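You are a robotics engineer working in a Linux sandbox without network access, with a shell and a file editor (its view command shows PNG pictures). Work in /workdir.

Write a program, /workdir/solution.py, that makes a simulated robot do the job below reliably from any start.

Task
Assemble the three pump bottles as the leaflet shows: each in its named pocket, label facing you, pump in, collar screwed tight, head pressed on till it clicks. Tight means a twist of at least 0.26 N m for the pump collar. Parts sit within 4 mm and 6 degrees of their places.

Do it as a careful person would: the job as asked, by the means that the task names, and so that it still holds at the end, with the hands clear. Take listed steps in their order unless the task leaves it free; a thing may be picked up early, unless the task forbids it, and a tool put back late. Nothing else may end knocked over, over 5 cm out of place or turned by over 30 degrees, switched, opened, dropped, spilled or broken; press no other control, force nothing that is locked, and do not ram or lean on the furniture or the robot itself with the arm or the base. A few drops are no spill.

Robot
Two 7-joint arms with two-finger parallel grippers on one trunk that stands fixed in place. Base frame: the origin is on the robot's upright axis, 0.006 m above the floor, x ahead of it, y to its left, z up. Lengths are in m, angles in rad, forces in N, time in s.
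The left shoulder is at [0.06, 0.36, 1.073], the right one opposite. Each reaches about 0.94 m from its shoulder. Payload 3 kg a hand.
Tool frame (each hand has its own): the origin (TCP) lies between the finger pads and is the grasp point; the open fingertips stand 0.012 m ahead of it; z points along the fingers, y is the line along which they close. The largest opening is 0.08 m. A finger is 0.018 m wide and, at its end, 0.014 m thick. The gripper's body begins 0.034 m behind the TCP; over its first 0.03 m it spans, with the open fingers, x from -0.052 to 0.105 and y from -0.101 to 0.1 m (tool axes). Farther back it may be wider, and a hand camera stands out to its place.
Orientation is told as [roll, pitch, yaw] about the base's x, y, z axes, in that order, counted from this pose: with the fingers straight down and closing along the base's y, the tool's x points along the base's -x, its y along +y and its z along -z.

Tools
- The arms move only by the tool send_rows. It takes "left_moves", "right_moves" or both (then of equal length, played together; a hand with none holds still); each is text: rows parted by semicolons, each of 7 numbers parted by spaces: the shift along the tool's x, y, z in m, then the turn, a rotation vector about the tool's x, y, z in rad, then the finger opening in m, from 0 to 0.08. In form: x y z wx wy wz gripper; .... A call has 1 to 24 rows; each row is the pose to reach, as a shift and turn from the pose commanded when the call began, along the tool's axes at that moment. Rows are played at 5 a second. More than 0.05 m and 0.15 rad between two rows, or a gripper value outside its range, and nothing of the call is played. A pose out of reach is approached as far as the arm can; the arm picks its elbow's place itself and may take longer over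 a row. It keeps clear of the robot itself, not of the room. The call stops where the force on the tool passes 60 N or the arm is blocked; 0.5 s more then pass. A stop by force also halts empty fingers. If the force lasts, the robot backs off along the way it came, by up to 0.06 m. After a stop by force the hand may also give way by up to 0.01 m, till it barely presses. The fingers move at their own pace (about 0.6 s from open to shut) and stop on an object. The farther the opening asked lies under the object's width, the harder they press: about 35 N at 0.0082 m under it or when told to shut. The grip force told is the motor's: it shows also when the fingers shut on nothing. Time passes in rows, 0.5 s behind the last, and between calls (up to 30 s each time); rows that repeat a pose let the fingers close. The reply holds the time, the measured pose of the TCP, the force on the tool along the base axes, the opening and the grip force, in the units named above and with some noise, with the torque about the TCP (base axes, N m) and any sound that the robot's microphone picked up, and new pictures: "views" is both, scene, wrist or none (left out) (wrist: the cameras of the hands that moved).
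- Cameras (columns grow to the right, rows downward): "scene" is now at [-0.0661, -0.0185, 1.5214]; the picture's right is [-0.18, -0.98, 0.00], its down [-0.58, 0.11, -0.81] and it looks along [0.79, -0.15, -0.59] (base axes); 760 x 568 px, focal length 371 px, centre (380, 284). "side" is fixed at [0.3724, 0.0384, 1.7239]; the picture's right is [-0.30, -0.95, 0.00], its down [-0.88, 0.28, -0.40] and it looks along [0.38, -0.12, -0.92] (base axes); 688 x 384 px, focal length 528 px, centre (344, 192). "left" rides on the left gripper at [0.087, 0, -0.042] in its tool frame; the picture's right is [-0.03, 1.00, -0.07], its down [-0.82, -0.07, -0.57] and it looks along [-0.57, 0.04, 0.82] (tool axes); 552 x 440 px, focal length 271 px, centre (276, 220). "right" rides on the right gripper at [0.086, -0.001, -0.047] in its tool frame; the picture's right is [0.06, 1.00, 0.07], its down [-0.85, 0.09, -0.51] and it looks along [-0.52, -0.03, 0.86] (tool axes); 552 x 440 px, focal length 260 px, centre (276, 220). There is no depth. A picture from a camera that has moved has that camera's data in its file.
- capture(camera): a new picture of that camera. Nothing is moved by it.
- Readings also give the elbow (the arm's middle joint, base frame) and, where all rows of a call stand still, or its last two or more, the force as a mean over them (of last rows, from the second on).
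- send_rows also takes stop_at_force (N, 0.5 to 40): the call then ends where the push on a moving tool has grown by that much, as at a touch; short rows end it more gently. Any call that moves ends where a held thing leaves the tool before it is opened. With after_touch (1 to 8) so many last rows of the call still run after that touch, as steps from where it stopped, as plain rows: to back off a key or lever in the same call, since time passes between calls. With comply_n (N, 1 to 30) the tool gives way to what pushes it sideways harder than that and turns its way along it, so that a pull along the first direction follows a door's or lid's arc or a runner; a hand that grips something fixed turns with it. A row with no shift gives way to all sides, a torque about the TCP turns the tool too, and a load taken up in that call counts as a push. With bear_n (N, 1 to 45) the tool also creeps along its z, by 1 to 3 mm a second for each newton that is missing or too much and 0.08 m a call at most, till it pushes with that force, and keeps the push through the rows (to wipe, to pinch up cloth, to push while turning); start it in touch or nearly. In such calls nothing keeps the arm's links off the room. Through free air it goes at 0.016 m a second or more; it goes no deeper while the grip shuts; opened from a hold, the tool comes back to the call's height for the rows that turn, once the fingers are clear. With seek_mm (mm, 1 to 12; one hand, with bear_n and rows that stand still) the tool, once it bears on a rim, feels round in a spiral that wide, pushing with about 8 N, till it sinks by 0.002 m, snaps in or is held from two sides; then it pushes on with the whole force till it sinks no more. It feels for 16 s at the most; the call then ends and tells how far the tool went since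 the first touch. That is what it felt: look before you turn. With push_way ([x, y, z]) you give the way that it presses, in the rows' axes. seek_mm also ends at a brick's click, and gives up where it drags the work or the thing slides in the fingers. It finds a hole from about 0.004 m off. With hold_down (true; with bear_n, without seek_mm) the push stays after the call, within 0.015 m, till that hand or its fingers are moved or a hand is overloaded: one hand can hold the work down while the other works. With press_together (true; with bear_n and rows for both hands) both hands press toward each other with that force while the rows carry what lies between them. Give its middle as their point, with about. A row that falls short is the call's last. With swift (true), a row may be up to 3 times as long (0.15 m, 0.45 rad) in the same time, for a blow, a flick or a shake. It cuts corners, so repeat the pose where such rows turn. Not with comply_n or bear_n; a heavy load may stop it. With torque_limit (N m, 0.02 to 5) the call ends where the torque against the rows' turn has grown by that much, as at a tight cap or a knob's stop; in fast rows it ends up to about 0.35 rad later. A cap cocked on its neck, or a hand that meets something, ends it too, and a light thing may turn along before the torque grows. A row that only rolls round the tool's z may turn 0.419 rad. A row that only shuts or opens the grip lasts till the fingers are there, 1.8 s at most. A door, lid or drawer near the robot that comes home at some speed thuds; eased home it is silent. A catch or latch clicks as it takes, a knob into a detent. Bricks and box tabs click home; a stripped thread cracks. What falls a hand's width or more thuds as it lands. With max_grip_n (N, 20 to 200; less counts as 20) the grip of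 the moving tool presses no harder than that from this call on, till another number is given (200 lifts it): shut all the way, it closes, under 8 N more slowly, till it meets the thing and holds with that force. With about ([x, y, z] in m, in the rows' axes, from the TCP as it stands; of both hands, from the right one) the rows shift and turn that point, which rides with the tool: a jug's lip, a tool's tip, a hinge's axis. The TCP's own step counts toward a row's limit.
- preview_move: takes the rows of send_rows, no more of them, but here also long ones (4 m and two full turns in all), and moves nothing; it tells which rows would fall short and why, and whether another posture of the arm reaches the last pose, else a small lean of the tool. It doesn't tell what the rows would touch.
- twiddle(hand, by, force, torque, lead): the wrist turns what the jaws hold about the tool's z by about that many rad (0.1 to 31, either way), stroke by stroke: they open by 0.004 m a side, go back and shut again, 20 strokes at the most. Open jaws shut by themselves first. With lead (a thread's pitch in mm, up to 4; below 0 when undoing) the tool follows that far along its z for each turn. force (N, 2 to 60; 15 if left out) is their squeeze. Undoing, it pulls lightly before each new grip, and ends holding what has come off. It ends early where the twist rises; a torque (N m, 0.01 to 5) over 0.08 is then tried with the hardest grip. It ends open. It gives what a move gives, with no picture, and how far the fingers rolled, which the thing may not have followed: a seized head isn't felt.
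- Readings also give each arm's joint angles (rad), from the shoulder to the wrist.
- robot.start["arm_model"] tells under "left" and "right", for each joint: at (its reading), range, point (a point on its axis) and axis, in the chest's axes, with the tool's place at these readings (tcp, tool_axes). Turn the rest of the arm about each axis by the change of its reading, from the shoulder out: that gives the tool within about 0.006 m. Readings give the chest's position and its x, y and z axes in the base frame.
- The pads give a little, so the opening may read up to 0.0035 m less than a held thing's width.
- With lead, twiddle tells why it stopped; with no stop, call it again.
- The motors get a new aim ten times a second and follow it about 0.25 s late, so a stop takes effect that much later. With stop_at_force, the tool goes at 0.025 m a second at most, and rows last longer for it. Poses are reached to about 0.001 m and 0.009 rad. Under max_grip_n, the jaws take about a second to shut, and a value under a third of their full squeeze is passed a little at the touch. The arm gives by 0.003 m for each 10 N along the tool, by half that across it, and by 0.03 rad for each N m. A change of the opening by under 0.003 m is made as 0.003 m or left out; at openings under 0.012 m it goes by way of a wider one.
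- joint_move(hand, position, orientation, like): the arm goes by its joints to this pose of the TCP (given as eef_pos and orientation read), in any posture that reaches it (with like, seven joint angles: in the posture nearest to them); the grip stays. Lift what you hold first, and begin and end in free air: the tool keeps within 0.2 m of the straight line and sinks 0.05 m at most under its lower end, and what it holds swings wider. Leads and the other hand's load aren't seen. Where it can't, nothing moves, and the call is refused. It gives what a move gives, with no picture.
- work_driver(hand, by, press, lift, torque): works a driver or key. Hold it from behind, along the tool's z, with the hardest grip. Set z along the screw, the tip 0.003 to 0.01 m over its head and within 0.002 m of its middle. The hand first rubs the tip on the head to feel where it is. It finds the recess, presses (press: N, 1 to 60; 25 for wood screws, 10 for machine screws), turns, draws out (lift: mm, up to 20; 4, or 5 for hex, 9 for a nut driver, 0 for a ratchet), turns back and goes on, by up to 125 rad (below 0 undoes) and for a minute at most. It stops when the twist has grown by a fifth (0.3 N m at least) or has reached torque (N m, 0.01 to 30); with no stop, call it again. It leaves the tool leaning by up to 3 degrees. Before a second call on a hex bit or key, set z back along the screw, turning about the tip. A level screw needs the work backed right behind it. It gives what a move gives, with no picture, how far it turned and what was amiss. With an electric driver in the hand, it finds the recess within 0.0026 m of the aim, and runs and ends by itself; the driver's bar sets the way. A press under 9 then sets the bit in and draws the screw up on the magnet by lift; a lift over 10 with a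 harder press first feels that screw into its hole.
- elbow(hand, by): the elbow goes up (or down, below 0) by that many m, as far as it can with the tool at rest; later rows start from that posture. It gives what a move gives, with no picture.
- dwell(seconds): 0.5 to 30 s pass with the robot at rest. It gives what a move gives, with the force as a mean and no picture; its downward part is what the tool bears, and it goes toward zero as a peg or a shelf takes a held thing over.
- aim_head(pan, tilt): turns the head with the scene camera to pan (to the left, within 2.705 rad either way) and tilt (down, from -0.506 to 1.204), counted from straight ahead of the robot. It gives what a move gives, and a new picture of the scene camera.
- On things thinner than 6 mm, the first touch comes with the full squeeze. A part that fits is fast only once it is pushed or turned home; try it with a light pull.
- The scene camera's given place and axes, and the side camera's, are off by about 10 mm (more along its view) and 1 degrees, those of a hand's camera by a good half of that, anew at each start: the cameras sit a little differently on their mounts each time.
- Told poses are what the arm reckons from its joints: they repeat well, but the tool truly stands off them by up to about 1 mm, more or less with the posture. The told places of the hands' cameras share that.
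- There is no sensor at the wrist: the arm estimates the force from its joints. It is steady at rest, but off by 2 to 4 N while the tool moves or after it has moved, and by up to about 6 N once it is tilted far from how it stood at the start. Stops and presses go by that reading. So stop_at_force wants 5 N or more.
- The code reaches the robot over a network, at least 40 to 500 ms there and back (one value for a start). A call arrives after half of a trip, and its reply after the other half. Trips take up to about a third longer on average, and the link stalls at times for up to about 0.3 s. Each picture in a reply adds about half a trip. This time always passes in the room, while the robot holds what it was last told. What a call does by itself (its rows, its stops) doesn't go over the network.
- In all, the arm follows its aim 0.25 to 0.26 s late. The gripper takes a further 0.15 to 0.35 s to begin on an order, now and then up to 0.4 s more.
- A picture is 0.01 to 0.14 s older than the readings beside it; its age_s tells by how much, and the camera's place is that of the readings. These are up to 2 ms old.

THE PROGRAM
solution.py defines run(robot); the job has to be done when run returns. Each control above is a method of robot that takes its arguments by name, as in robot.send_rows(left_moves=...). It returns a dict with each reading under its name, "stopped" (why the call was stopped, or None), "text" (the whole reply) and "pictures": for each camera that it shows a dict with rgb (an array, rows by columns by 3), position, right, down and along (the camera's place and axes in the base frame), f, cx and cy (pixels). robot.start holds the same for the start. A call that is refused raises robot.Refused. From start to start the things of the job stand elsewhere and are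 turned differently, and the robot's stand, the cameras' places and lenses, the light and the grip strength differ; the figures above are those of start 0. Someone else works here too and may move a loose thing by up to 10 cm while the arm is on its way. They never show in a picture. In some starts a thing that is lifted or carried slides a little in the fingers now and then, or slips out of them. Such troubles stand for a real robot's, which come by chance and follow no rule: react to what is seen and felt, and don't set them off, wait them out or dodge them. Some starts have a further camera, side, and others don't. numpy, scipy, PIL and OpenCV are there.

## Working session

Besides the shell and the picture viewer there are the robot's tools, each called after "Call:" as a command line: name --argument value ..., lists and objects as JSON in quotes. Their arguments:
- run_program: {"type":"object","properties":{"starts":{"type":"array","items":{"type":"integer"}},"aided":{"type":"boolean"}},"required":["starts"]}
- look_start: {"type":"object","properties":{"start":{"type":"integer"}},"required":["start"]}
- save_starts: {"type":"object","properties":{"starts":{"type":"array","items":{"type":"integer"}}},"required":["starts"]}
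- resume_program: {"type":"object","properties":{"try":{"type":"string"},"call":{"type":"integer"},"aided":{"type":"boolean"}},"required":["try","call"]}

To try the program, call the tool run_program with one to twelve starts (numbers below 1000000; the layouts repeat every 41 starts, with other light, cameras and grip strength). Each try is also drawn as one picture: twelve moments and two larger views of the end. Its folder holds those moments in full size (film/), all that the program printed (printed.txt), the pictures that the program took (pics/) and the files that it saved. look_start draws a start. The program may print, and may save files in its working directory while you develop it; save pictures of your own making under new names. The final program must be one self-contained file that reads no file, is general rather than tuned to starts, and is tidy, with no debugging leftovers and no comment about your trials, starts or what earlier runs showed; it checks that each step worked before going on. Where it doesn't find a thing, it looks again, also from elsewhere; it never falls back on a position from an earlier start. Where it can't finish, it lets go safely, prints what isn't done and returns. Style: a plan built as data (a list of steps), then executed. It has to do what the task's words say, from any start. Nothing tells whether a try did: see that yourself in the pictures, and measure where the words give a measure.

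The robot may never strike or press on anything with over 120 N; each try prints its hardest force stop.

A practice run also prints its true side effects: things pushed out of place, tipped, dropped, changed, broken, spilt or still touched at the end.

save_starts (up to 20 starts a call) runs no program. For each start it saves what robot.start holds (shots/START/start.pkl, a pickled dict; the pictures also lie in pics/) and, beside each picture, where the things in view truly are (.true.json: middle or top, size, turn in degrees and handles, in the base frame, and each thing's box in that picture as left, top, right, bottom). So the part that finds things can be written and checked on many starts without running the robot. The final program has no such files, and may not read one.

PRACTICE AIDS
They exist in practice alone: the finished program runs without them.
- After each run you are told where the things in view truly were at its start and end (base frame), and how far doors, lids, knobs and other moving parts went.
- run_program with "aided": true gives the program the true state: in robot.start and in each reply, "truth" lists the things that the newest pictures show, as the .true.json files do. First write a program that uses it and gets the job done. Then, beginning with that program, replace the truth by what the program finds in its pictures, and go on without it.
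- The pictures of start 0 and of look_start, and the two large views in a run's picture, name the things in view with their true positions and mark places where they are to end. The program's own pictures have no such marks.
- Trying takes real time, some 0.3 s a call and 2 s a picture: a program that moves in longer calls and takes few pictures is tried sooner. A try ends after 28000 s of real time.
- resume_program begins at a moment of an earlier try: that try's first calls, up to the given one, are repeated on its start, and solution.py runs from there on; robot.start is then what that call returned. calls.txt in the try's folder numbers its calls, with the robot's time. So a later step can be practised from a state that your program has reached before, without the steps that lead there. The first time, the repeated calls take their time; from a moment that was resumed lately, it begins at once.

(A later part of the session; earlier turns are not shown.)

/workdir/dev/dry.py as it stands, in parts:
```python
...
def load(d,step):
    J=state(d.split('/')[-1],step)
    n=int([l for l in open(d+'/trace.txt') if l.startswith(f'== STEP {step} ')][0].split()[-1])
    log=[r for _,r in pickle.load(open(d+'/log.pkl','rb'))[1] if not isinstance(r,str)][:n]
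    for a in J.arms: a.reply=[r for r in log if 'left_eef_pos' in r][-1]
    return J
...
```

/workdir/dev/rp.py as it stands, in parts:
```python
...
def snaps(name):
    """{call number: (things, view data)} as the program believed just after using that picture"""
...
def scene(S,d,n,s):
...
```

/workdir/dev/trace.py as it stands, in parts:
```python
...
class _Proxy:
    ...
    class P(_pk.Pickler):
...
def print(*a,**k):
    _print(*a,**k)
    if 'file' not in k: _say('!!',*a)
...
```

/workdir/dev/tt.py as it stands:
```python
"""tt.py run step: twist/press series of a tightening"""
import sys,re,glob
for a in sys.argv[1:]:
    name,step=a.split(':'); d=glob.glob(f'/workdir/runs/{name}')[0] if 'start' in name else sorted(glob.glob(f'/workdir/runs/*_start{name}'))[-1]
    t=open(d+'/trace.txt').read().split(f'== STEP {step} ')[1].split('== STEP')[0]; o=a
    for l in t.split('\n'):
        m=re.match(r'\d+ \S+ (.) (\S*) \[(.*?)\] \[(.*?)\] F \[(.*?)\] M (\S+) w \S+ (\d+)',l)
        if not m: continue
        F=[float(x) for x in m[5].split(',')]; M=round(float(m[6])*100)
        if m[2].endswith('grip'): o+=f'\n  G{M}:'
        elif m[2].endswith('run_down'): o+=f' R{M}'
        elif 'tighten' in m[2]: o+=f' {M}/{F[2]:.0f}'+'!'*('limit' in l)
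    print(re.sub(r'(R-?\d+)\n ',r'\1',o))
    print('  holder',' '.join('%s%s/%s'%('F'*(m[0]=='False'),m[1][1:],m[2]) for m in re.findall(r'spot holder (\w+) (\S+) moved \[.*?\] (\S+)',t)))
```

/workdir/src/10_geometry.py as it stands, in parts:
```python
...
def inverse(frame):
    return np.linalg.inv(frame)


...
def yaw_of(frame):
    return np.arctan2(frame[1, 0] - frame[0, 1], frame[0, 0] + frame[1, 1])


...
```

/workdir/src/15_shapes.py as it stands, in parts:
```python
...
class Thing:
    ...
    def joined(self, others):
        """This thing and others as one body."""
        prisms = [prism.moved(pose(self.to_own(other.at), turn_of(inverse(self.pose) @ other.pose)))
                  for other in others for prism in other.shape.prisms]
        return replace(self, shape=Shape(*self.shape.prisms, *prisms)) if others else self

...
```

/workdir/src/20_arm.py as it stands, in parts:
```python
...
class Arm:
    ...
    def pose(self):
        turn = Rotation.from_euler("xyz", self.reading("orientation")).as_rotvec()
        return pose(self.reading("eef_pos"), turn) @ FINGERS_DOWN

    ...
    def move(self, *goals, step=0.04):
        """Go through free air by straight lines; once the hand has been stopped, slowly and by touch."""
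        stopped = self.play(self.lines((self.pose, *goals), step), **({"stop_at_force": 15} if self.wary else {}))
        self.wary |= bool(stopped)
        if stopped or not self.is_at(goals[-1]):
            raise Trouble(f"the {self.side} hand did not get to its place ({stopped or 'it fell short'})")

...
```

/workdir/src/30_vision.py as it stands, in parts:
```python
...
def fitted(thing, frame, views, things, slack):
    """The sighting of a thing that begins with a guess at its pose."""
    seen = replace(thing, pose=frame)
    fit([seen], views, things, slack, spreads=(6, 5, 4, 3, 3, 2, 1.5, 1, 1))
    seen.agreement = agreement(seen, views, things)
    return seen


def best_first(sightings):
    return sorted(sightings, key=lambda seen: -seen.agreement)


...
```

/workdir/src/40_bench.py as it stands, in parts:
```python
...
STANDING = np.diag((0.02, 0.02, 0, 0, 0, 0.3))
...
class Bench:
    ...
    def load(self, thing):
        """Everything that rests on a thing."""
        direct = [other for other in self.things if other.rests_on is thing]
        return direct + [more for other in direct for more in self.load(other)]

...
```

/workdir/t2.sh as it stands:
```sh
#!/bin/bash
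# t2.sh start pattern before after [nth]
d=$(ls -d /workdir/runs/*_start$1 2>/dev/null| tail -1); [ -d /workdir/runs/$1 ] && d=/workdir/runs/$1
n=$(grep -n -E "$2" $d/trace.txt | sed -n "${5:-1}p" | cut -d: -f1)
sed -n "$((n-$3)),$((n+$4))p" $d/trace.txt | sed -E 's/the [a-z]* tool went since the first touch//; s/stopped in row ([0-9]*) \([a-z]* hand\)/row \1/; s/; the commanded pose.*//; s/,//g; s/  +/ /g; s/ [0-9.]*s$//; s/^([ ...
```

```bash
cd /workdir && python dev/tt.py 258:9 258:11 258:13 264:9 265:9 266:9 | cut -c1-900; cat dev/pic.py; cat dev/rp.py; grep -n "STEP \(9\|10\|11\|13\|14\) " runs/047_start258/trace.txt; ls runs/047_start258
```

```text
258:9
  G19: R12 G14: R7 G12: R15 G6: R1 G21: 15/16 10/22 15/24 21/25 14/27 29/26 22/25 13/26 16/28 26/25 21/28 8/28 4/25 -2/28 -7/25 9/27 21/26 9/28 17/27 16/27 20/27 24/26 5/26 11/29 19/26 23/1
  G-1: 3/16 17/20 21/25 14/24 13/25 19/28 14/26 -4/28 13/25 18/27 21/27 31/27 19/26 27/26 26/25 12/25 12/28 20/28 10/26 14/26 22/28 9/26 19/28 20/26 28/25 23/3
  G34: 22/17 10/20 24/22 6/25 9/25 15/28 19/26 23/26 18/26 27/26 26/25 29/29 37/34 47/34 41/37 42/38 42/44 56/46 50/49 48/48 55/50 50/48 56/47 18/2
  holder .75/0.3 .51/-0.6 .48/0.6 .53/-0.8 .42/-0.0 .51/-0.0 .53/0.0 .48/0.3 .52/-0.2 .44/-0.5 .52/1.0 .49/-0.5 .53/0.1 .40/-0.0 .57/0.0 .54/0.1 .47/-0.0 .50/-0.2 .43/-0.6 .50/0.5 .47/0.4 .51/0.2 .54/-0.3 .39/-2.6 F.34/0.0 F.34/0.0 F.32/0.0 .55/-13.6
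258:11
  G20: R13 G15: R17 G15: R15 G0: R31 G5: 9/19 24/22 18/25 28/27 32/26 29/34 36/36 21/38 12/31 12/30 11/27 19/29 23/28 32/26 23/25 24/27 11/27 11/26 25/27 9/26 21/27 18/26 16/26 25/25 29/28 16/28 18/26 10/2
  G4: 7/19 13/24 24/24 23/23 23/25 32/27 17/26 20/26 16/26 13/28 22/26 18/26 26/29 18/27 9/26 15/26 19/25 15/28 40/26 39/32 41/36 34/40 18/40 18/39 12/31 29/30 23/28 20/27 21/26 28/2
  G30: 31/19 22/23 31/25 28/24 26/26 23/26 14/26 12/25 19/26 14/27 16/28 25/27 66/28 63/32 75/36 34/1
  holder .74/0.3 .52/-1.3 .51/-0.4 .56/0.1 .58/-0.0 .40/0.0 .57/-1.0 .54/0.3 .50/0.5 .47/-0.2 .53/0.1 .56/0.4 .54/-0.1 .46/-0.2 .58/-0.7 .54/0.1 .56/-0.1 .50/0.5 .51/0.3 .51/0.3 .54/0.1 .57/0.2 .56/-0.1 .48/0.1 .50/-1.1 .68/-0.2
258:13
  G25: R1 G15: R39 G16: R30 G5: R18 G33: 34/17 40/23 32/32 25/36 25/32 16/27 19/28 37/29 16/25 13/28 23/28 21/24 17/27 11/26 16/26 17/27 21/28 19/25 13/26 0/29 11/28 5/27 11/27 27/26 25/26 20/26 21/27 11/1
  G5: 8/19 3/24 16/27 17/26 26/26 25/26 38/28 10/28 6/26 20/28 27/24 21/27 36/26 32/28 27/34 34/28 33/34 24/38 23/33 21/28 15/28 29/27 23/26 18/28 26/27 22/28 25/26 13/0
  G18: 15/19 11/24 18/26 30/26 15/26 20/26 33/26 29/29 5/26 9/25 19/25 51/26 41/34 49/37 64/39 50/39 62/39 58/37 51/39 50/45 40/47 47/49 23/4 18/4
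  G-9: -18/19 -17/22 -10/25 -5/25 9/34 4/42 -3/46 1/47 1/50 -2/50 -23/3 -29/4
  G-26: -30/20 -12/22 -5/25 -3/26 -9/26 -3/27 -2/28 -7/36 -2/43 -6/41 -9/3 -33/5
  G-29: -23/18 -3/22 11/30 7/36 23/36 15/37 11/40 19/46 -26/4
  holder .74/-0.1 .60/0.0 .57/-0.0 .55/-0.1 .53/0.2 .56/-1.4 .55/1.1 .54/-0.1 .51/0.1 .45/1.4 .58/-1.6 .58/0.0 .54/0.2 .52/-0.1 .58/-0.1 .54/0.1 .57/-0.4 .53/0.4 .45/1.2 .59/-1.2 .59/-0.1 .55/0.3 .54/-0.4 .53/-2.4 .53/-4.9 .54/-3.9 .40/-0.8 F.39/0.0 F.40/0.0 F.39/0.0 .72/12.7 .70/0.0 .56/-14.7 .56/-1.0 .57/-5.2 .38/1.5 .42/0.4 .36/-15.6 .41/-3.0 .54/2.8 .64/11.6 .64/-4.8 .43/1.8 .66/-2.7
264:9
  G12: R12 G1: R8 G7: R23 G4: R16 G4: 4/13 4/19 4/22 2/25 7/25 14/26 16/26 8/30 18/28 6/28 24/25 23/24 21/31 9/31 8/27 11/28 19/28 25/28 21/25 8/27 -4/26 8/26 14/26 11/27 9/27 11/26 8/1
  G21: 19/14 14/19 7/24 1/24 2/25 15/24 12/28 10/26 13/26 1/26 3/28 5/27 30/24 35/27 38/33 53/36 49/39 26/38 14/34 34/36 31/39 41/38 50/39 54/40 58/39 67/39 26/1
  holder .73/1.6 .45/-0.6 .47/-0.4 .49/-1.3 .40/0.6 .49/0.6 .41/0.8 .41/-0.4 .48/-1.2 .47/2.5 .51/-1.4 .53/-0.2 .56/-0.7 .45/0.4 .56/0.7 .51/-0.5 .45/0.4 .42/-0.3 .41/-0.1 .65/0.2
265:9
  G-2: R-3 G-7: R-21 G-9: R-7 G2: R-3 G-12: -9/18 -3/20 -2/22 -12/25 -7/28 -7/26 5/29 3/26 -4/26 -12/28 -16/28 -9/28 1/24 -4/26 -3/27 -10/27 -2/27 -2/28 -12/29 -8/25 -3/28 6/26 -6/28 -5/28 -3/26 -8/2
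  G-16: -21/19 -7/23 1/25 -5/27 0/26 6/28 -3/26 -7/24 -2/27 -4/27 6/26 -1/27 -4/25 -2/27 15/27 44/23 31/30 39/33 46/33 43/32 -1/2
  holder .79/-0.2 .63/0.0 .59/-0.2 .58/-0.2 .50/-0.0 .58/-0.2 .61/0.3 .62/-0.1 .60/0.1 .61/0.2 .64/-0.1 .60/0.1 .59/-0.1 .52/-0.2 .55/0.0 .58/0.0 .56/-0.7 .75/-0.5
266:9
  G23: R27 G20: R39 G21: R20 G29: R16 G11: 14/21 10/23 12/28 22/24 17/26 13/26 14/27 20/26 22/26 23/26 22/28 19/26 27/26 39/26 16/27 17/29 11/28 11/25 16/28 11/28 28/25 25/28 15/27 12/28 11/28 7/0
  G7: 11/19 7/23 11/27 14/25 14/28 15/26 45/28 42/34 55/36 63/39 70/38 66/41 66/40 70/40 22/2
  holder .75/0.6 .58/-0.5 .59/0.2 .56/-0.8 .48/-1.0 .57/1.3 .59/0.0 .52/0.1 .59/0.3 .60/0.0 .58/-0.3 .58/-0.3 .58/0.0 .59/1.1 .54/-3.1 .75/2.2
"""pic.py [crop x0,y0,x1,y1,zoom] start:call,call ... -> view/a.png (rotated 180)"""
import sys,glob,os,pickle,cv2,numpy as np
from lib import grid
args=sys.argv[1:]; crop=None
if ':' not in args[0]: crop=[float(x) for x in args.pop(0).split(',')]
ims=[]
for a in args:
    name,ns=a.split(':'); d=glob.glob(f'/workdir/runs/{name}')[0] if 'start' in name else sorted(glob.glob(f'/workdir/runs/*_start{name}'))[-1]
    calls=[int(l.split()[0]) for l in open(d+'/trace.txt') if ' PIC ' in l]
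    files=sorted((f for f in glob.glob(d+'/pics/*.png') if '/000_' not in f),key=lambda f:int(os.path.basename(f).split('_')[0]))
    for n in map(int,ns.split(',')):
        i=next(i for i,c in enumerate(calls) if c>=n); im=cv2.imread(files[i])[::-1,::-1]
        if crop: x0,y0,x1,y1=map(int,crop[:4]); im=cv2.resize(im[y0:y1,x0:x1],None,fx=crop[4],fy=crop[4],interpolation=cv2.INTER_CUBIC)
        im=np.uint8(255*(im/255)**.65); cv2.putText(im,f'{name}:{calls[i]}',(4,14),0,.5,(0,255,255),1); ims.append(im)
grid(ims,min(len(ims),int(1400/ims[0].shape[1])))
"""replay a run offline with the run's own solution.py; snapshots at each picture"""
import sys,pickle,glob,types,copy,os,io,numpy as np,cv2
from lib import overlay,grid,load
class End(BaseException): pass
class Fake:
    class Refused(Exception): pass
    def __init__(s,d,upto): 
        s.d=d; s.start,s.log=pickle.load(open(d+'/log.pkl','rb')); s.i=0; s.n=0; s.upto=upto; s.files=iter(sorted((f for f in glob.glob(d+'/pics/*.png') if '/000_' not in f),key=lambda f:int(os.path.basename(f).split('_')[0])))
    def __getattr__(s,name):
        if name.startswith('__'): raise AttributeError(name)
        def call(**k):
            if s.hook: s.hook(s.n)
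            if s.n>=s.upto or s.i>=len(s.log): raise End()
            nm,r=s.log[s.i]; s.i+=1
            assert nm==name,(s.n,nm,name)
            if isinstance(r,str): raise s.Refused(r)
            s.n+=1
            for c,p in r['pictures'].items(): p['file']=next(s.files); p['rgb']=cv2.imread(p['file'])[...,::-1].copy()
            return r
        return call
def folder(n): return glob.glob(f'/workdir/runs/{n}')[0] if 'start' in n else sorted(glob.glob(f'/workdir/runs/*_start{n}'))[-1]
def snaps(name):
    """{call number: (things, view data)} as the program believed just after using that picture"""
    d=folder(name); fn=d+'/snaps.pkl'
    if os.path.exists(fn): return d,pickle.load(open(fn,'rb'))
    S=types.ModuleType('R'); sys.modules['R']=S; S._REPLAY=1
    exec(compile(open(d+'/solution.py').read(),d+'/solution.py','exec'),S.__dict__); S._T.f=io.StringIO(); S._print=lambda *a,**k:0
    R=Fake(d,1e9); out={}; last={}
    init=S.View.__init__
    def vi(v,arm,p): init(v,arm,p); last[R.n]=(arm,p,arm.width)
    S.View.__init__=vi
    def hook(n):
        if n in last and n not in out:
            arm,p,w=last[n]; B=S._T.job.bench
            out[n]=dict(things=[(t.name,t.pose.copy(),t.scale,t.rests_on and t.rests_on.name,t.lost) for t in B.things],table=B.table,side=arm.side,pic={a:b for a,b in p.items() if a!='rgb'},width=w,told=arm.told_mount,err=arm.mount_error,balance=arm.balance,held=arm.held and arm.held.name,truth=S._T.truth,tool=arm.pose,room=B.room,backdrop=B.backdrop)
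    R.hook=hook
    try: S.run(R)
    except End: pass
    except Exception as e: print('replay ended:',repr(e))
    hook(R.n); pickle.dump(out,open(fn,'wb')); return d,out
def scene(S,d,n,s):
    from lib import FakeArm
    a=FakeArm(S,s['side'],s['told']); a.mount_error=s['err']; a.balance=s['balance']; a.width=s['width']; a.pose=s['tool']
    rgb=cv2.imread(s['pic']['file'])[...,::-1].copy(); v=S.View(a,{**s['pic'],'rgb':rgb}); v.rgb=rgb
    B=S.Bench(); sh={'holder':S.HOLDER,'pump':S.PUMP,'collar':S.COLLAR,'head':S.HEAD,'tray':S.PUMP_TRAY}
    B.things=[S.Thing(nm,sh.get(nm.split()[-1]) or S.BOTTLES[nm.split()[0]],p.copy(),k,lost=l) for nm,p,k,r,l in s['things']]
    for t,x in zip(B.things,s['things']): t.rests_on=x[3] and B.named(x[3])
    if B.things: B.holder=B.things[0]; B.scale=B.holder.scale
    B.tray=next((t for t in B.things if t.kind=='tray'),None); B.table=s['table']; B.room=s['room']; B.backdrop=s['backdrop']; a.held=s['held'] and B.named(s['held'])
    return B,v
if __name__=='__main__':
    S=load(); ims=[]
    for arg in sys.argv[1:]:
        name,ns=arg.split(':'); d,sn=snaps(name)
        for n in map(int,ns.split(',')):
            B,v=scene(S,d,n,sn[n]); im=v.rgb[...,::-1].copy()
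            for t in B.things:
                if not t.lost: im[v.cells(v.project(v.edges(t,B.things)['point']))]=(255,0,255)
            cv2.putText(im,f'{name}:{n}',(4,430),0,.5,(0,255,255),1); ims.append(im)
    grid(ims,min(3,len(ims)))
269:== STEP 9 screw the left collar tight after call 180
433:== STEP 10 lay the middle collar on after call 313
457:== STEP 11 screw the middle collar tight after call 327
639:== STEP 13 screw the right collar tight after call 471
902:== STEP 14 put the left head on after call 682
calls.txt
film
film.png
log.pkl
pics
printed.txt
solution.py
state_00.pkl
state_01.pkl
state_02.pkl
state_03.pkl
state_04.pkl
state_05.pkl
state_06.pkl
state_07.pkl
state_08.pkl
state_09.pkl
state_10.pkl
state_11.pkl
state_12.pkl
state_13.pkl
state_14.pkl
state_15.pkl
state_16.pkl
state_17.pkl
state_18.pkl
state_19.pkl
state_20.pkl
state_21.pkl
state_22.pkl
state_23.pkl
trace.txt
```

```bash
cd /workdir && ./t2.sh 258 "== STEP 10 " 42 0 | grep -v "spot" | cut -c1-130; cd dev && python pic.py 258:290,294,298,302,306,308
```

```text
282 PIC right tighten.holder_turn.picture
283 r tighten [.5642 .1623 .8839] [.004 .002 2.356] F [-.2 -2.0 25.1] M .09 w .0355 64
284 r tighten [.5643 .1623 .8839] [.002 -.002 2.255] F [-1.8 -.8 28.0] M .15 w .0355 63
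285 r tighten [.5644 .1623 .8839] [.002 -.002 2.156] F [-.8 -.2 26.0] M .19 w .0355 64
286 PIC right tighten.holder_turn.picture
287 r tighten [.5648 .1623 .884] [.002 -.005 2.052] F [-1.7 -2.0 26.3] M .23 w .0355 64
288 r tighten [.5646 .1623 .8839] [.0 -.007 1.955] F [1.2 -.8 25.8] M .18 w .0355 64
289 r tighten [.5646 .1626 .8839] [.0 -.006 1.857] F [-.2 .9 25.7] M .27 w .0355 64
290 PIC right tighten.holder_turn.picture
291 r tighten [.5653 .1627 .8839] [-.002 -.007 1.75] F [.2 -1.3 25.1] M .26 w .0355 64
292 r tighten [.5653 .163 .8837] [-.002 -.007 1.665] F [-.1 -1.5 28.8] M .29 w .0355 64
293 r tighten [.5654 .1631 .8837] [.0 -.007 1.653] F [-1.7 -3.2 34.2] M .37 w .0355 64
294 PIC right tighten.holder_turn.picture
295 r tighten [.5656 .1635 .8837] [-.002 -.009 1.623] F [1.7 -2.1 34.5] M .47 w .0355 64
296 r tighten [.5656 .1637 .8837] [-.002 -.01 1.585] F [1.8 -3.0 36.9] M .41 w .0355 64
297 r tighten [.5652 .1642 .8837] [-.002 -.012 1.55] F [.5 -1.9 38.5] M .42 w .0355 64
298 PIC right tighten.holder_turn.picture
299 r tighten [.5661 .1651 .8836] [-.003 -.014 1.539] F [.8 -2.1 43.9] M .42 w .0355 64
300 r tighten [.5665 .1655 .8836] [-.003 -.014 1.508] F [-.9 -1.0 46.5] M .56 w .0355 64
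301 r tighten [.567 .165 .8837] [-.005 -.016 1.473] F [-1.5 -2.7 49.2] M .5 w .0355 64
302 PIC right tighten.holder_turn.picture
303 r tighten [.5668 .1658 .8835] [-.007 -.019 1.44] F [.0 -1.3 47.6] M .48 w .0355 64
304 r tighten [.5666 .1659 .8835] [-.007 -.019 1.405] F [.0 -1.0 50.1] M .55 w .0355 64
305 r tighten [.5664 .1661 .8835] [-.007 -.019 1.373] F [-.6 -2.1 48.4] M .5 w .0355 64
306 PIC right tighten.holder_turn.picture
307 r tighten [.5669 .1662 .8835] [-.009 -.021 1.335] F [-1.6 -1.4 47.3] M .56 w .0355 64
308 r tighten [.5633 .1607 .884] [.002 -.005 1.337] F [.1 1.4 2.4] M .18 w .0355 63
309 PIC right tighten.holder_turn.picture
310 r let_go.release [.5632 .1599 .883] [.0 .003 1.337] F [.0 .7 .9] M .22 w .0614 0
311 r let_go.move [.5632 .1598 .901] [.0 .003 1.335] F [.8 .5 1.2] M .16 w .0614 0
312 PIC right screw_collar.let_go.picture
 axis first collar .68 [ . . -.6] .0 no truth
313 r let_go.move [.5641 .1603 .9535] [.009 -.005 1.337] F [.2 .1 1.2] M .16 w .0614 0
== STEP 10 lay the middle collar on after call 313
```

View /workdir/view/a.png

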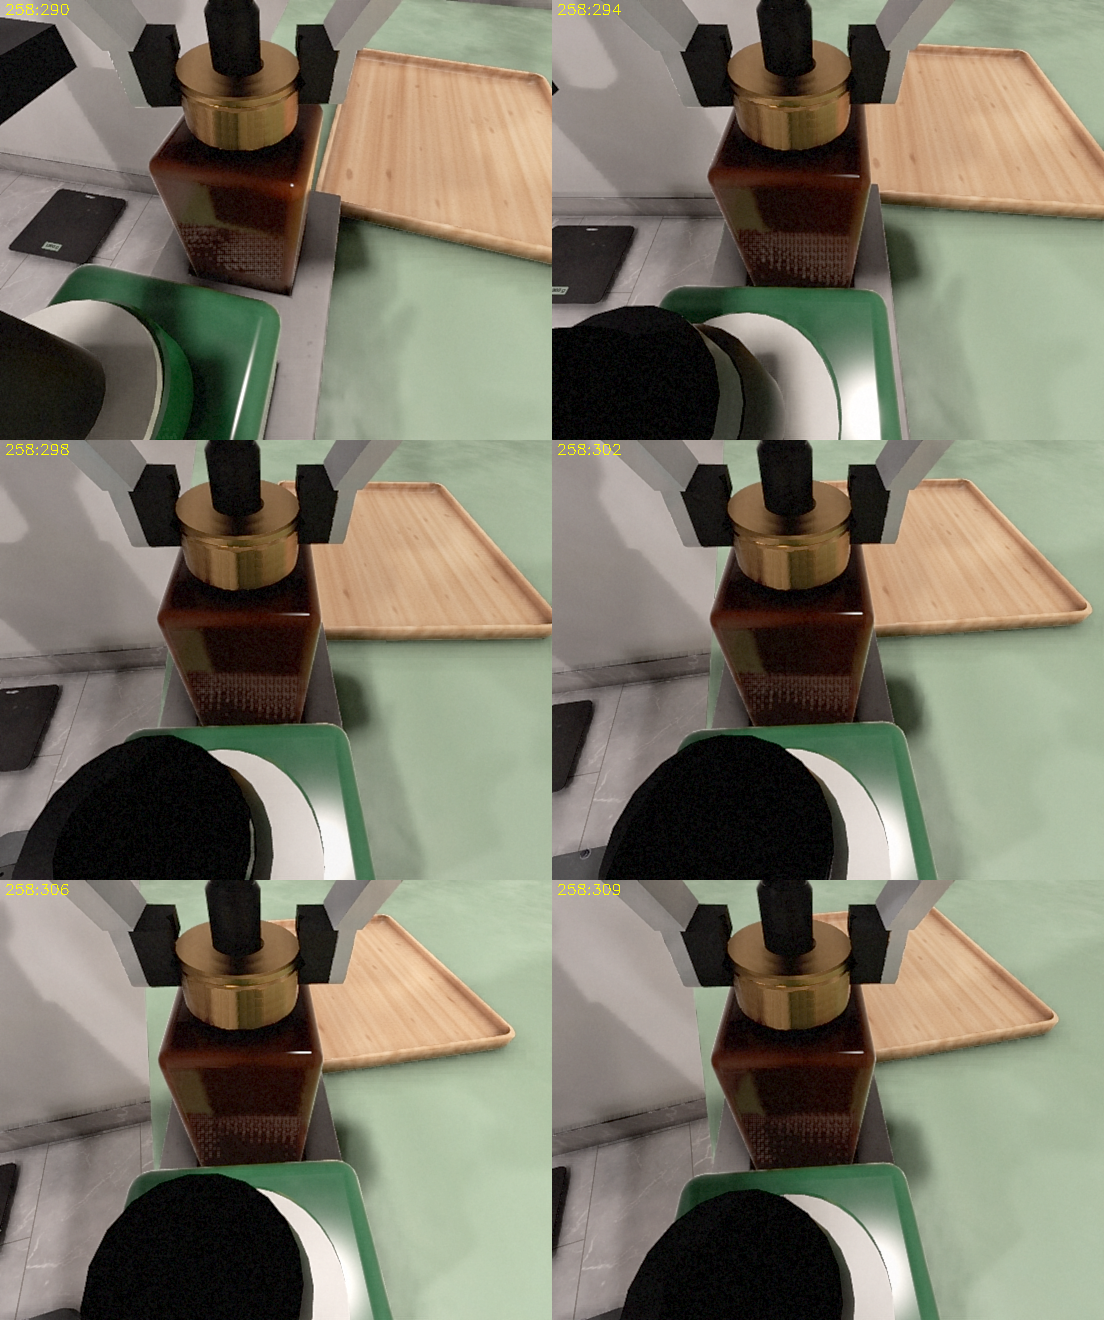

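```bash
cd /workdir/dev && cat > q11.py <<'E'
from rp import *
import multiprocessing as mp
def one(n): return len(snaps(n)[1])
with mp.Pool(2) as P: print(P.map(one,['047_start%d'%n for n in (255,258,264,265,266,267,268,269)],1))
E
export OMP_NUM_THREADS=1 OPENBLAS_NUM_THREADS=1; time python q11.py; cat lib.py | head -40
```

```text
[109, 166, 117, 125, 113, 117, 120, 131]
import sys,glob,pickle,numpy as np,cv2,types
np.set_printoptions(precision=4,suppress=True,linewidth=170)
def load(*names):
    m=types.ModuleType('S'); sys.modules['S']=m
    for f in sorted(glob.glob('/workdir/src/*.py')):
        if not names or any(n in f for n in names): exec(compile(open(f).read(),f,'exec'),m.__dict__)
    return m
def runs(pat='01[89]'): return sorted(glob.glob(f'/workdir/runs/{pat}_start*/data.pkl'))
class FakeArm:
    def __init__(s,S,side,mount): s.S=S; s.side=side; s.told_mount=mount; s.mount_error=np.zeros(6); s.width=.08; s.held=None; s.balance=None
    @property
    def mount(s): return s.told_mount@s.S.pose(s.mount_error[:3],s.mount_error[3:])
def true_things(S,T):
    h=[t for t in T if 'holder' in t['name']][0]; k=h['size'][0]/.26; tz=(h['centre'][2]-.018*k+h['foot_top_z'][0]+h['foot_top_z'][1]-.036*k)/3
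    out=[]
    for t in T:
        n=t['name']; x,y,z=t['centre']; a=np.radians(t['yaw'])
        if 'holder' in n: sh,z,n=S.HOLDER,tz,'holder'
        elif n.endswith('bottle'): sh,z,n=S.BOTTLES[n.split()[0]],z-.058*k,n.split()[0]+' bottle'
        elif 'dip' in n: sh,z,n=S.PUMP,tz+.12*k,'pump'
        elif 'collar' in n: sh,z,n=S.COLLAR,tz+.005*k,'collar'
        elif 'head' in n: sh,z,n=S.HEAD,tz+.005*k,'head'; x,y=np.array([x,y])+.01275*k*np.array([-np.sin(a),np.cos(a)])
        elif n=='pump tray': sh,z=S.PUMP_TRAY,tz
        else: continue
        out.append(S.Thing(n,sh,S.upright(x,y,z,a),k))
    return out
def dataset(S,f):
    d=pickle.load(open(f,'rb')); arms={}; V=[]
    for l in d['log'][1::-1]+d['log'][2:]:
        a=arms.setdefault(l['side'],FakeArm(S,l['side'],l['mount'])); a.width=l['width']
        v=S.View(a,l['pic']); v.tag=l['tag']; v.rgb=l['pic']['rgb']; V.append(v)
    V[:2]=V[1::-1]
    return arms,V,true_things(S,d['things']),d
def overlay(S,v,things,allt=None,s=3,crop=None,size=None):
    im=cv2.resize(v.rgb[...,::-1],None,fx=s,fy=s,interpolation=cv2.INTER_CUBIC)
    for t in things:
        p=v.edges(t,allt or things)["point"]
        for q in v.project(p): cv2.circle(im,tuple(int(round(c)) for c in (q+.5)*s-.5),1,(255,0,255),-1)
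    if crop is not None:
        c=(v.project(np.array(crop))*s).astype(int); w,h=size
real	6m23.628s
user	11m33.858s
sys	0m1.320s
```

```bash
cd /workdir/dev && cat > q12.py <<'E'
"""drag measurement variants on recorded tightening pictures"""
from rp import *
import multiprocessing as mp,re,time
from dataclasses import replace
S=load(); VAR=sys.argv[1]
def series(name):
    d,sn=snaps(name); t=open(d+'/trace.txt').read(); out=[]
    for step in (9,11,13):
        part=t.split(f'== STEP {step} ')[1].split('== STEP')[0]
        out.append([(int(n),w) for n,w in re.findall(r'\n(\d+) PIC \w+ (\S+)',part)])
    return d,sn,out
def one(name):
    d,sn,ser=series(name); res=[]
    for pics in ser:
        B0,v0=scene(S,d,pics[0][0],sn[pics[0][0]]); H=B0.holder; first=H.pose; line=name[-3:]; last=None; t0=time.time(); amin=1
        for n,w in pics[1:]:
            B,v=scene(S,d,n,sn[n])
            if 'holder_turn' not in w:
                line+=' |%.1f'%np.degrees(S.yaw_of(S.inverse(first)@B.holder.pose)); continue
            bottles=[x for x in B0.things if x.rests_on is H]; others=[replace(x,scale=x.scale*1.0) for x in B0.load(H) if x not in bottles]
            whole=H.joined(bottles); pivot=S.pose(v.tool[:3,3])
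            slack=S.STANDING.copy()
            if 'p' in VAR:
                slack=np.diag((.002,.002,0,0,0,.1)); slack[:3,5]=.1*np.cross(S.Z,H.at-v.tool[:3,3])
            seen=S.best_first(S.fitted(whole,pivot@S.pose(turn=x*S.Z)@S.inverse(pivot)@H.pose,[v],others,slack) for x in (0.05,0,-.05,-.1,-.15,-.2,-.26,-.32))[0]
            B0.move(H,seen.pose); amin=min(amin,seen.agreement)
            line+=(' %.0f'%np.degrees(S.yaw_of(S.inverse(first)@H.pose))).replace('-0','0')
        res.append(line+' a%.2f %.1fs'%(amin,(time.time()-t0)/len(pics)))
    return '\n'.join(res)
with mp.Pool(2) as P: print('\n'.join(P.map(one,['047_start%d'%n for n in (258,255,264,265,266,267,268,269)],1)))
E
export OMP_NUM_THREADS=1 OPENBLAS_NUM_THREADS=1; time python q12.py a;  python q12.py p
```

```text
258 -1 -1 -1 -3 -1 -1 -1 -1 -1 0 -1 -1 1 -2 -1 -1 -1 -2 0 0 -1 -1 -4 -5 -12 -14 |-16.8 a0.22 0.1s
258 -2 -2 -2 -1 -2 -2 -2 -2 -1 -1 -2 -1 -2 -1 -1 -2 -2 -2 -2 -2 -1 -1 -1 -4 |-2.4 a0.44 0.1s
258 0 0 0 0 0 0 0 0 2 0 0 0 0 0 0 0 0 1 0 0 0 0 -3 -7 -10 -11 |-12.1 |-12.1 |-12.1 |-12.1 |0.6 |0.6 -14 -13 -18 -37 -37 -33 -35 -32 -28 -28 -25 |-28.3 a0.00 0.1s
255 -1 -2 -1 -2 -1 -2 0 0 0 0 -1 -1 -1 0 |0.6 a0.54 0.1s
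255 0 0 -1 -1 -1 -1 -1 -1 -2 0 0 0 -1 0 |1.1 a0.54 0.1s
255 -1 0 0 -1 0 0 0 0 0 0 0 0 -1 0 |-0.7 a0.63 0.1s
264 -1 -1 -3 -2 -1 -3 -1 -1 0 -1 -1 -2 0 0 -1 0 -1 -1 |-0.9 a0.35 0.1s
264 0 0 -1 0 0 0 0 0 0 0 0 1 -1 0 0 -1 0 0 |-0.1 a0.57 0.1s
264 0 -1 -2 1 0 0 0 0 0 0 0 0 0 4 1 -1 0 0 |-0.1 a0.45 0.1s
265 0 0 0 0 0 0 0 0 0 0 0 0 0 0 0 -1 |-1.7 a0.58 0.1s
265 0 0 0 -1 -1 -1 -1 -2 -1 -2 -1 -2 -1 -2 -2 -2 -2 -2 -2 -3 -3 |-2.9 a0.43 0.1s
265 0 0 1 1 1 0 0 0 0 0 0 1 1 1 -2 -2 -2 -2 -2 -3 |-1.4 a0.52 0.1s
266 0 0 -1 -1 0 0 0 0 -1 0 0 -1 -1 0 |-0.6 a0.65 0.1s
266 0 0 -1 0 0 0 0 0 0 0 0 0 0 |0.2 a0.55 0.1s
266 0 0 0 0 0 0 0 0 0 0 0 0 0 |-0.1 a0.66 0.1s
267 0 -1 0 -1 0 1 0 0 0 -1 -1 0 0 0 |0.5 a0.61 0.1s
267 -1 -1 -1 -1 0 -1 -1 -1 -1 -1 -1 0 0 |0.1 a0.64 0.1s
267 0 0 -1 0 0 -1 0 0 0 0 0 0 -1 0 |-1.5 a0.69 0.1s
268 0 0 0 -1 -1 0 -3 -2 0 -1 0 -1 0 0 0 -1 |-0.0 a0.41 0.1s
268 0 0 0 0 0 0 0 0 0 0 0 0 0 0 0 0 |-0.1 a0.43 0.1s
268 0 0 -1 0 -1 -1 0 0 0 0 0 -1 0 0 -1 0 |-0.4 a0.67 0.1s
269 0 0 0 0 0 -1 0 0 0 0 0 0 0 0 0 -1 0 0 |-0.1 a0.66 0.1s
269 0 0 0 -1 0 0 0 0 0 0 0 0 -1 0 0 0 |-0.1 a0.56 0.1s
269 0 0 0 -1 0 0 2 0 0 0 0 0 0 0 0 -1 |-0.2 a0.66 0.1s
258 -1 -1 -1 -4 -1 -1 -1 -1 -1 0 -1 -1 1 -2 -1 -1 -1 -2 0 0 -1 -1 -4 -5 -12 -14 |-16.8 a0.22 0.1s
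258 -2 -2 -2 -1 -2 -2 -2 -2 -1 -1 -2 -1 -2 -1 -1 -2 -2 -2 -2 -2 -2 -1 -1 -4 |-2.4 a0.44 0.1s
258 0 0 0 0 0 0 0 0 2 0 0 0 0 0 0 0 0 1 0 0 0 -1 -3 -7 -10 -11 |-12.1 |-12.1 |-12.1 |-12.1 |0.6 |0.6 -14 -13 -17 -16 -18 -33 -35 -32 -28 -27 -25 |-28.3 a0.00 0.1s
255 -1 -2 -1 -2 -1 -2 0 0 0 0 -1 -1 -1 0 |0.6 a0.55 0.1s
255 0 0 -1 0 -1 -1 1 0 0 0 0 0 -1 0 |1.1 a0.54 0.1s
255 -1 0 0 -1 0 0 0 0 0 0 0 0 -1 0 |-0.7 a0.63 0.1s
264 -1 -1 -2 -2 -1 -3 -1 -1 0 -1 -1 -2 0 0 -1 0 -1 -1 |-0.9 a0.35 0.1s
264 0 0 -1 1 0 0 0 0 0 0 0 1 -1 0 0 -1 0 0 |-0.1 a0.57 0.1s
264 0 -1 -2 1 0 0 0 0 0 0 1 0 0 4 1 -1 1 0 |-0.1 a0.45 0.1s
265 0 0 0 0 0 0 0 0 0 0 0 0 0 0 0 -1 |-1.7 a0.58 0.1s
265 0 0 0 -1 -1 -1 -1 -2 -1 -2 -1 -2 -1 -2 -2 -2 -2 -2 -2 -3 -3 |-2.9 a0.44 0.1s
265 0 0 0 1 1 1 0 0 0 0 0 1 1 1 -2 -2 -2 -2 -2 -3 |-1.4 a0.53 0.1s
266 0 0 -1 -1 0 0 0 0 -1 0 0 -1 -1 0 |-0.6 a0.64 0.1s
266 0 0 -1 0 0 0 0 0 0 0 0 0 0 |0.2 a0.55 0.1s
266 0 0 0 0 0 0 0 0 0 0 0 0 0 |-0.1 a0.66 0.1s
267 0 -1 0 -1 0 1 0 0 0 -1 -1 0 0 0 |0.5 a0.61 0.1s
267 -1 -1 -1 -1 0 -1 -1 -1 -1 -1 -1 -1 0 |0.1 a0.64 0.1s
267 0 0 -1 0 0 -1 0 0 0 0 0 0 -1 0 |-1.5 a0.69 0.1s
268 0 0 0 -1 -1 0 -1 0 0 -1 0 -1 0 0 0 -1 |-0.0 a0.41 0.1s
268 0 0 0 0 0 0 0 0 0 0 0 0 0 0 0 0 |-0.1 a0.43 0.1s
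268 0 0 -1 0 -1 -1 0 0 0 0 0 -1 0 0 -1 0 |-0.4 a0.67 0.1s
269 0 0 0 0 0 -1 0 0 0 0 0 0 0 0 0 -1 0 0 |-0.1 a0.66 0.1s
269 0 0 0 -1 0 0 0 0 0 0 0 0 -1 -1 0 0 |-0.1 a0.56 0.1s
269 0 0 0 -1 0 0 2 0 0 0 0 0 0 0 0 -1 |-0.2 a0.66 0.1s
real	0m32.236s
user	0m58.522s
sys	0m0.548s
```

```bash
cd /workdir && ./t2.sh 258 "== STEP 14 " 100 0 | cut -c1-130 | head -100
```

```text
606 r let_go.move [.5194 -.0114 .9026] [.0 -.002 1.339] F [-.1 -.5 -1.3] M .16 w .0614 0
607 PIC right screw_collar.let_go.picture
 spot holder False .39 moved [. . .] .0 no truth
 axis second collar .32 [-. . 6.6] .0 no truth
608 r let_go.feel [.5198 -.0116 .8849] [.0 -.002 1.34] F [.9 .0 3.3] M .18 w .0614 0
609 r let_go.feel [.5182 -.0197 .8843] [-.002 -.002 1.339] F [1.6 1.6 1.3] M .27 w .0614 0
610 r let_go.move [.5199 -.0115 .9026] [.0 -.002 1.34] F [.3 -.3 .3] M .21 w .0614 0
611 PIC right screw_collar.let_go.picture
 spot holder False .40 moved [. . .] .0 no truth
 axis second collar .35 [-. . 4.5] .0 no truth
612 r let_go.feel [.5193 -.0114 .8841] [-.009 -.004 1.341] F [-.1 .1 1.1] M .2 w .0614 0
613 r let_go.feel [.5217 -.004 .8844] [-.009 -.002 1.341] F [-.5 -1.5 1.2] M .22 w .0614 0
614 r let_go.move [.5193 -.0119 .9022] [.0 -.002 1.332] F [.4 -.5 .8] M .09 w .0614 0
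615 PIC right screw_collar.let_go.picture
 spot holder False .39 moved [. . .] .0 no truth
 axis second collar .37 [.1 . 6.9] .0 no truth
!! Trying to screw the right collar tight: the second collar does not sit in its place.
616 r feel [.5195 -.0124 .9726] [-.002 -.002 1.332] F [-1.3 .5 -.7] M .18 w .0614 0
617 r travel.move [.4909 .018 1.0171] [.002 .18 .598] F [-.6 -1.7 1.5] M .22 w .0795 0
618 PIC right find.look.picture
619 r park.move [.5604 -.4198 1.1] [.0 .0 .004] F [.4 -.5 -.6] M .15 w .0795 0
620 r park.fold [.4204 -.419 1.1005] [.003 -.002 .003] F [-.7 -1.4 2.4] M .1 w .0795 0
621 l travel.move [.4959 .1 1.0165] [.001 .16 -.601] F [-.2 -1.7 .2] M -.22 w .08 0
622 PIC left find.look.picture
 spot holder True .72 moved [-13.2 14.2 . ] 12.7 no truth
623 l travel.move [.5205 -.0109 .9408] [-.003 .002 -.677] F [-.3 -.7 .9] M -.26 w .047 0
624 PIC left screw_collar.picture
 spot holder True .70 moved [-.7 .7 . ] .0 no truth
 spot blue bottle True .75 moved [-.1 .3 . ] .0 no truth
625 l settle.move [.519 -.0101 .9353] [-.003 .0 -.675] F [1.3 -1.0 1.1] M -.18 w .047 0
626 l settle.move [.5194 -.0102 .9354] [.0 .002 -.668] F [1.5 -.6 .6] M -.25 w .047 0
627 l reach.feel [.5189 -.0104 .8853] [.0 .004 -.668] F [1.9 -1.3 1.2] M -.11 w .047 0
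628 l grip [.5189 -.0103 .8854] [.0 .002 -.668] F [1.8 -1.3 1.1] M -.09 w .0354 64
629 l tighten [.5209 -.0122 .8856] [.002 .0 -.668] F [-.8 .6 19.3] M -.18 w .0354 64
630 l tighten [.5218 -.0128 .8856] [.003 -.005 -.768] F [.8 .5 22.1] M -.17 w .0354 64
631 l tighten [.5222 -.0132 .8855] [.003 -.011 -.866] F [.4 -1.4 25.1] M -.1 w .0354 64
632 l tighten [.5222 -.0133 .8853] [.003 -.011 -.969] F [1.2 -.9 25.2] M -.05 w .0354 64
633 PIC left tighten.holder_turn.picture
 spot holder True .56 moved [ 23.4 -10.8 . ] -14.7 no truth
634 l tighten [.5223 -.0133 .8853] [.004 -.011 -.972] F [-1.7 1.3 34.5] M .09 w .0354 64
635 l tighten [.5237 -.0142 .8852] [.003 -.012 -.984] F [-.1 .5 41.6] M .04 w .0354 65
636 l tighten [.5241 -.0142 .8852] [.005 -.016 -.995] F [-2.0 1.1 46.0] M -.03 w .0354 64
637 PIC left tighten.holder_turn.picture
 spot holder True .56 moved [ 3. -1.9 . ] -1.0 no truth
638 l tighten [.5241 -.0145 .8852] [.005 -.021 -1.023] F [-.6 .9 47.1] M .01 w .0354 64
639 l tighten [.5249 -.0153 .8853] [.005 -.023 -1.057] F [-.8 -.3 49.6] M .01 w .0354 64
640 l tighten [.524 -.0157 .8854] [.007 -.023 -1.094] F [-1.1 -1.1 49.6] M -.02 w .0354 64
641 PIC left tighten.holder_turn.picture
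 spot holder True .57 moved [ 6.7 -6.1 . ] -5.2 no truth
642 l tighten [.5193 -.0111 .8857] [.0 -.005 -1.096] F [.8 -3.1 2.8] M -.23 w .0354 64
643 PIC left tighten.holder_turn.picture
 spot holder True .38 moved [-3.9 4.3 . ] 1.5 no truth
644 l tighten [.5191 -.0111 .8857] [.004 -.004 -.728] F [.5 -.3 3.6] M -.29 w .0354 64
645 l release [.5188 -.0111 .8842] [.0 .0 -.721] F [.4 -.8 .4] M -.16 w .0613 0
646 l roll_to [.5189 -.011 .8854] [.0 .0 -.67] F [.7 -1.0 .5] M -.26 w .0613 0
647 l grip [.5189 -.011 .8854] [-.001 .0 -.67] F [.8 -.9 .7] M -.26 w .0358 64
648 l tighten [.5217 -.0123 .885] [-.01 -.005 -.67] F [-.3 .1 19.6] M -.3 w .0358 64
649 l tighten [.5223 -.0128 .8851] [-.014 -.01 -.761] F [1.7 -1.0 21.6] M -.12 w .0358 64
650 l tighten [.5225 -.0137 .8846] [-.015 -.019 -.866] F [-.7 .5 25.3] M -.05 w .0358 64
651 l tighten [.5229 -.0138 .8847] [-.012 -.019 -.968] F [.4 -1.8 25.9] M -.03 w .0358 64
652 PIC left tighten.holder_turn.picture
 spot holder True .42 moved [.1 .4 . ] .4 no truth
653 l tighten [.5228 -.0143 .8848] [-.01 -.019 -1.063] F [2.2 -2.9 25.6] M -.09 w .0358 64
654 l tighten [.5228 -.0132 .8847] [-.011 -.017 -1.164] F [1.6 -1.9 26.7] M -.03 w .0358 64
655 l tighten [.5223 -.0138 .8851] [-.008 -.017 -1.264] F [1.2 -1.5 28.2] M -.02 w .0358 64
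656 PIC left tighten.holder_turn.picture
 spot holder True .36 moved [ 18. -16.5 . ] -15.6 no truth
657 l tighten [.5231 -.0137 .8848] [-.012 -.019 -1.272] F [-2.3 1.6 35.8] M -.07 w .0358 64
658 l tighten [.524 -.0146 .8846] [-.012 -.023 -1.286] F [1.1 -.6 43.1] M -.02 w .0358 64
659 l tighten [.5258 -.014 .8831] [.016 -.026 -1.321] F [2.7 .6 40.8] M -.06 w .0355 62
660 PIC left tighten.holder_turn.picture
 spot holder True .41 moved [ 3.4 -5. . ] -3.0 no truth
661 l tighten [.5196 -.0109 .8831] [.005 -.005 -1.309] F [.8 -2.8 2.7] M -.09 w .0355 62
662 PIC left tighten.holder_turn.picture
 spot holder True .54 moved [-5.7 2.5 . ] 2.8 no truth
663 l tighten [.5199 -.0105 .8831] [.005 -.004 -1.014] F [.6 -1.4 4.9] M -.33 w .0355 62
664 l release [.5199 -.0104 .8831] [.005 -.005 -1.014] F [1.4 -1.2 .1] M -.25 w .0614 0
665 l roll_to [.5191 -.0113 .8848] [.0 .004 -.668] F [-.2 -.6 .0] M -.29 w .0614 0
666 l grip [.5191 -.0113 .8847] [.002 .004 -.671] F [.1 -.5 -.1] M -.29 w .0358 64
667 l tighten [.5203 -.0125 .8842] [.007 -.002 -.67] F [-2.6 -1.2 18.3] M -.23 w .0358 64
668 l tighten [.5211 -.0136 .8842] [.007 -.006 -.766] F [-.6 -.6 22.4] M -.03 w .0358 64
669 l tighten [.5213 -.0136 .8842] [.007 -.009 -.772] F [-1.1 .2 30.2] M .11 w .0358 64
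670 l tighten [.522 -.0138 .8843] [.007 -.009 -.783] F [-3.0 3.0 36.0] M .07 w .0358 64
671 PIC left tighten.holder_turn.picture
 spot holder True .64 moved [-8.8 11.3 . ] 11.6 no truth
672 l tighten [.5231 -.0147 .8842] [.007 -.012 -.815] F [-.3 1.5 36.5] M .23 w .0358 64
673 l tighten [.5238 -.0149 .8842] [.005 -.018 -.855] F [.3 -.7 37.3] M .15 w .0358 64
674 l tighten [.5238 -.0152 .8842] [.005 -.018 -.883] F [1.2 -.9 39.5] M .11 w .0358 64
675 PIC left tighten.holder_turn.picture
 spot holder True .64 moved [ 7.3 -6.4 . ] -4.8 no truth
676 l tighten [.5239 -.0154 .8842] [.007 -.019 -.894] F [-.5 1.0 45.6] M .19 w .0358 64
677 l tighten [.5193 -.0111 .8846] [.0 .0 -.891] F [.6 -2.0 3.6] M -.26 w .0358 64
678 PIC left tighten.holder_turn.picture
 spot holder True .43 moved [-3.2 3.1 . ] 1.8 no truth
679 l let_go.release [.5191 -.0112 .8834] [-.007 .005 -.889] F [.5 -.1 -.2] M -.17 w .0619 0
680 l let_go.move [.5191 -.011 .9018] [-.007 .005 -.889] F [1.2 -.4 .1] M -.22 w .0619 0
681 PIC left screw_collar.let_go.picture
 spot holder True .66 moved [-1.7 -. . ] -2.7 no truth
 axis second collar .67 [ . -. .] -.0 no truth
682 l let_go.move [.5185 -.0115 .9549] [.0 .0 -.888] F [.6 -1.2 -.2] M -.31 w .0619 0
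```

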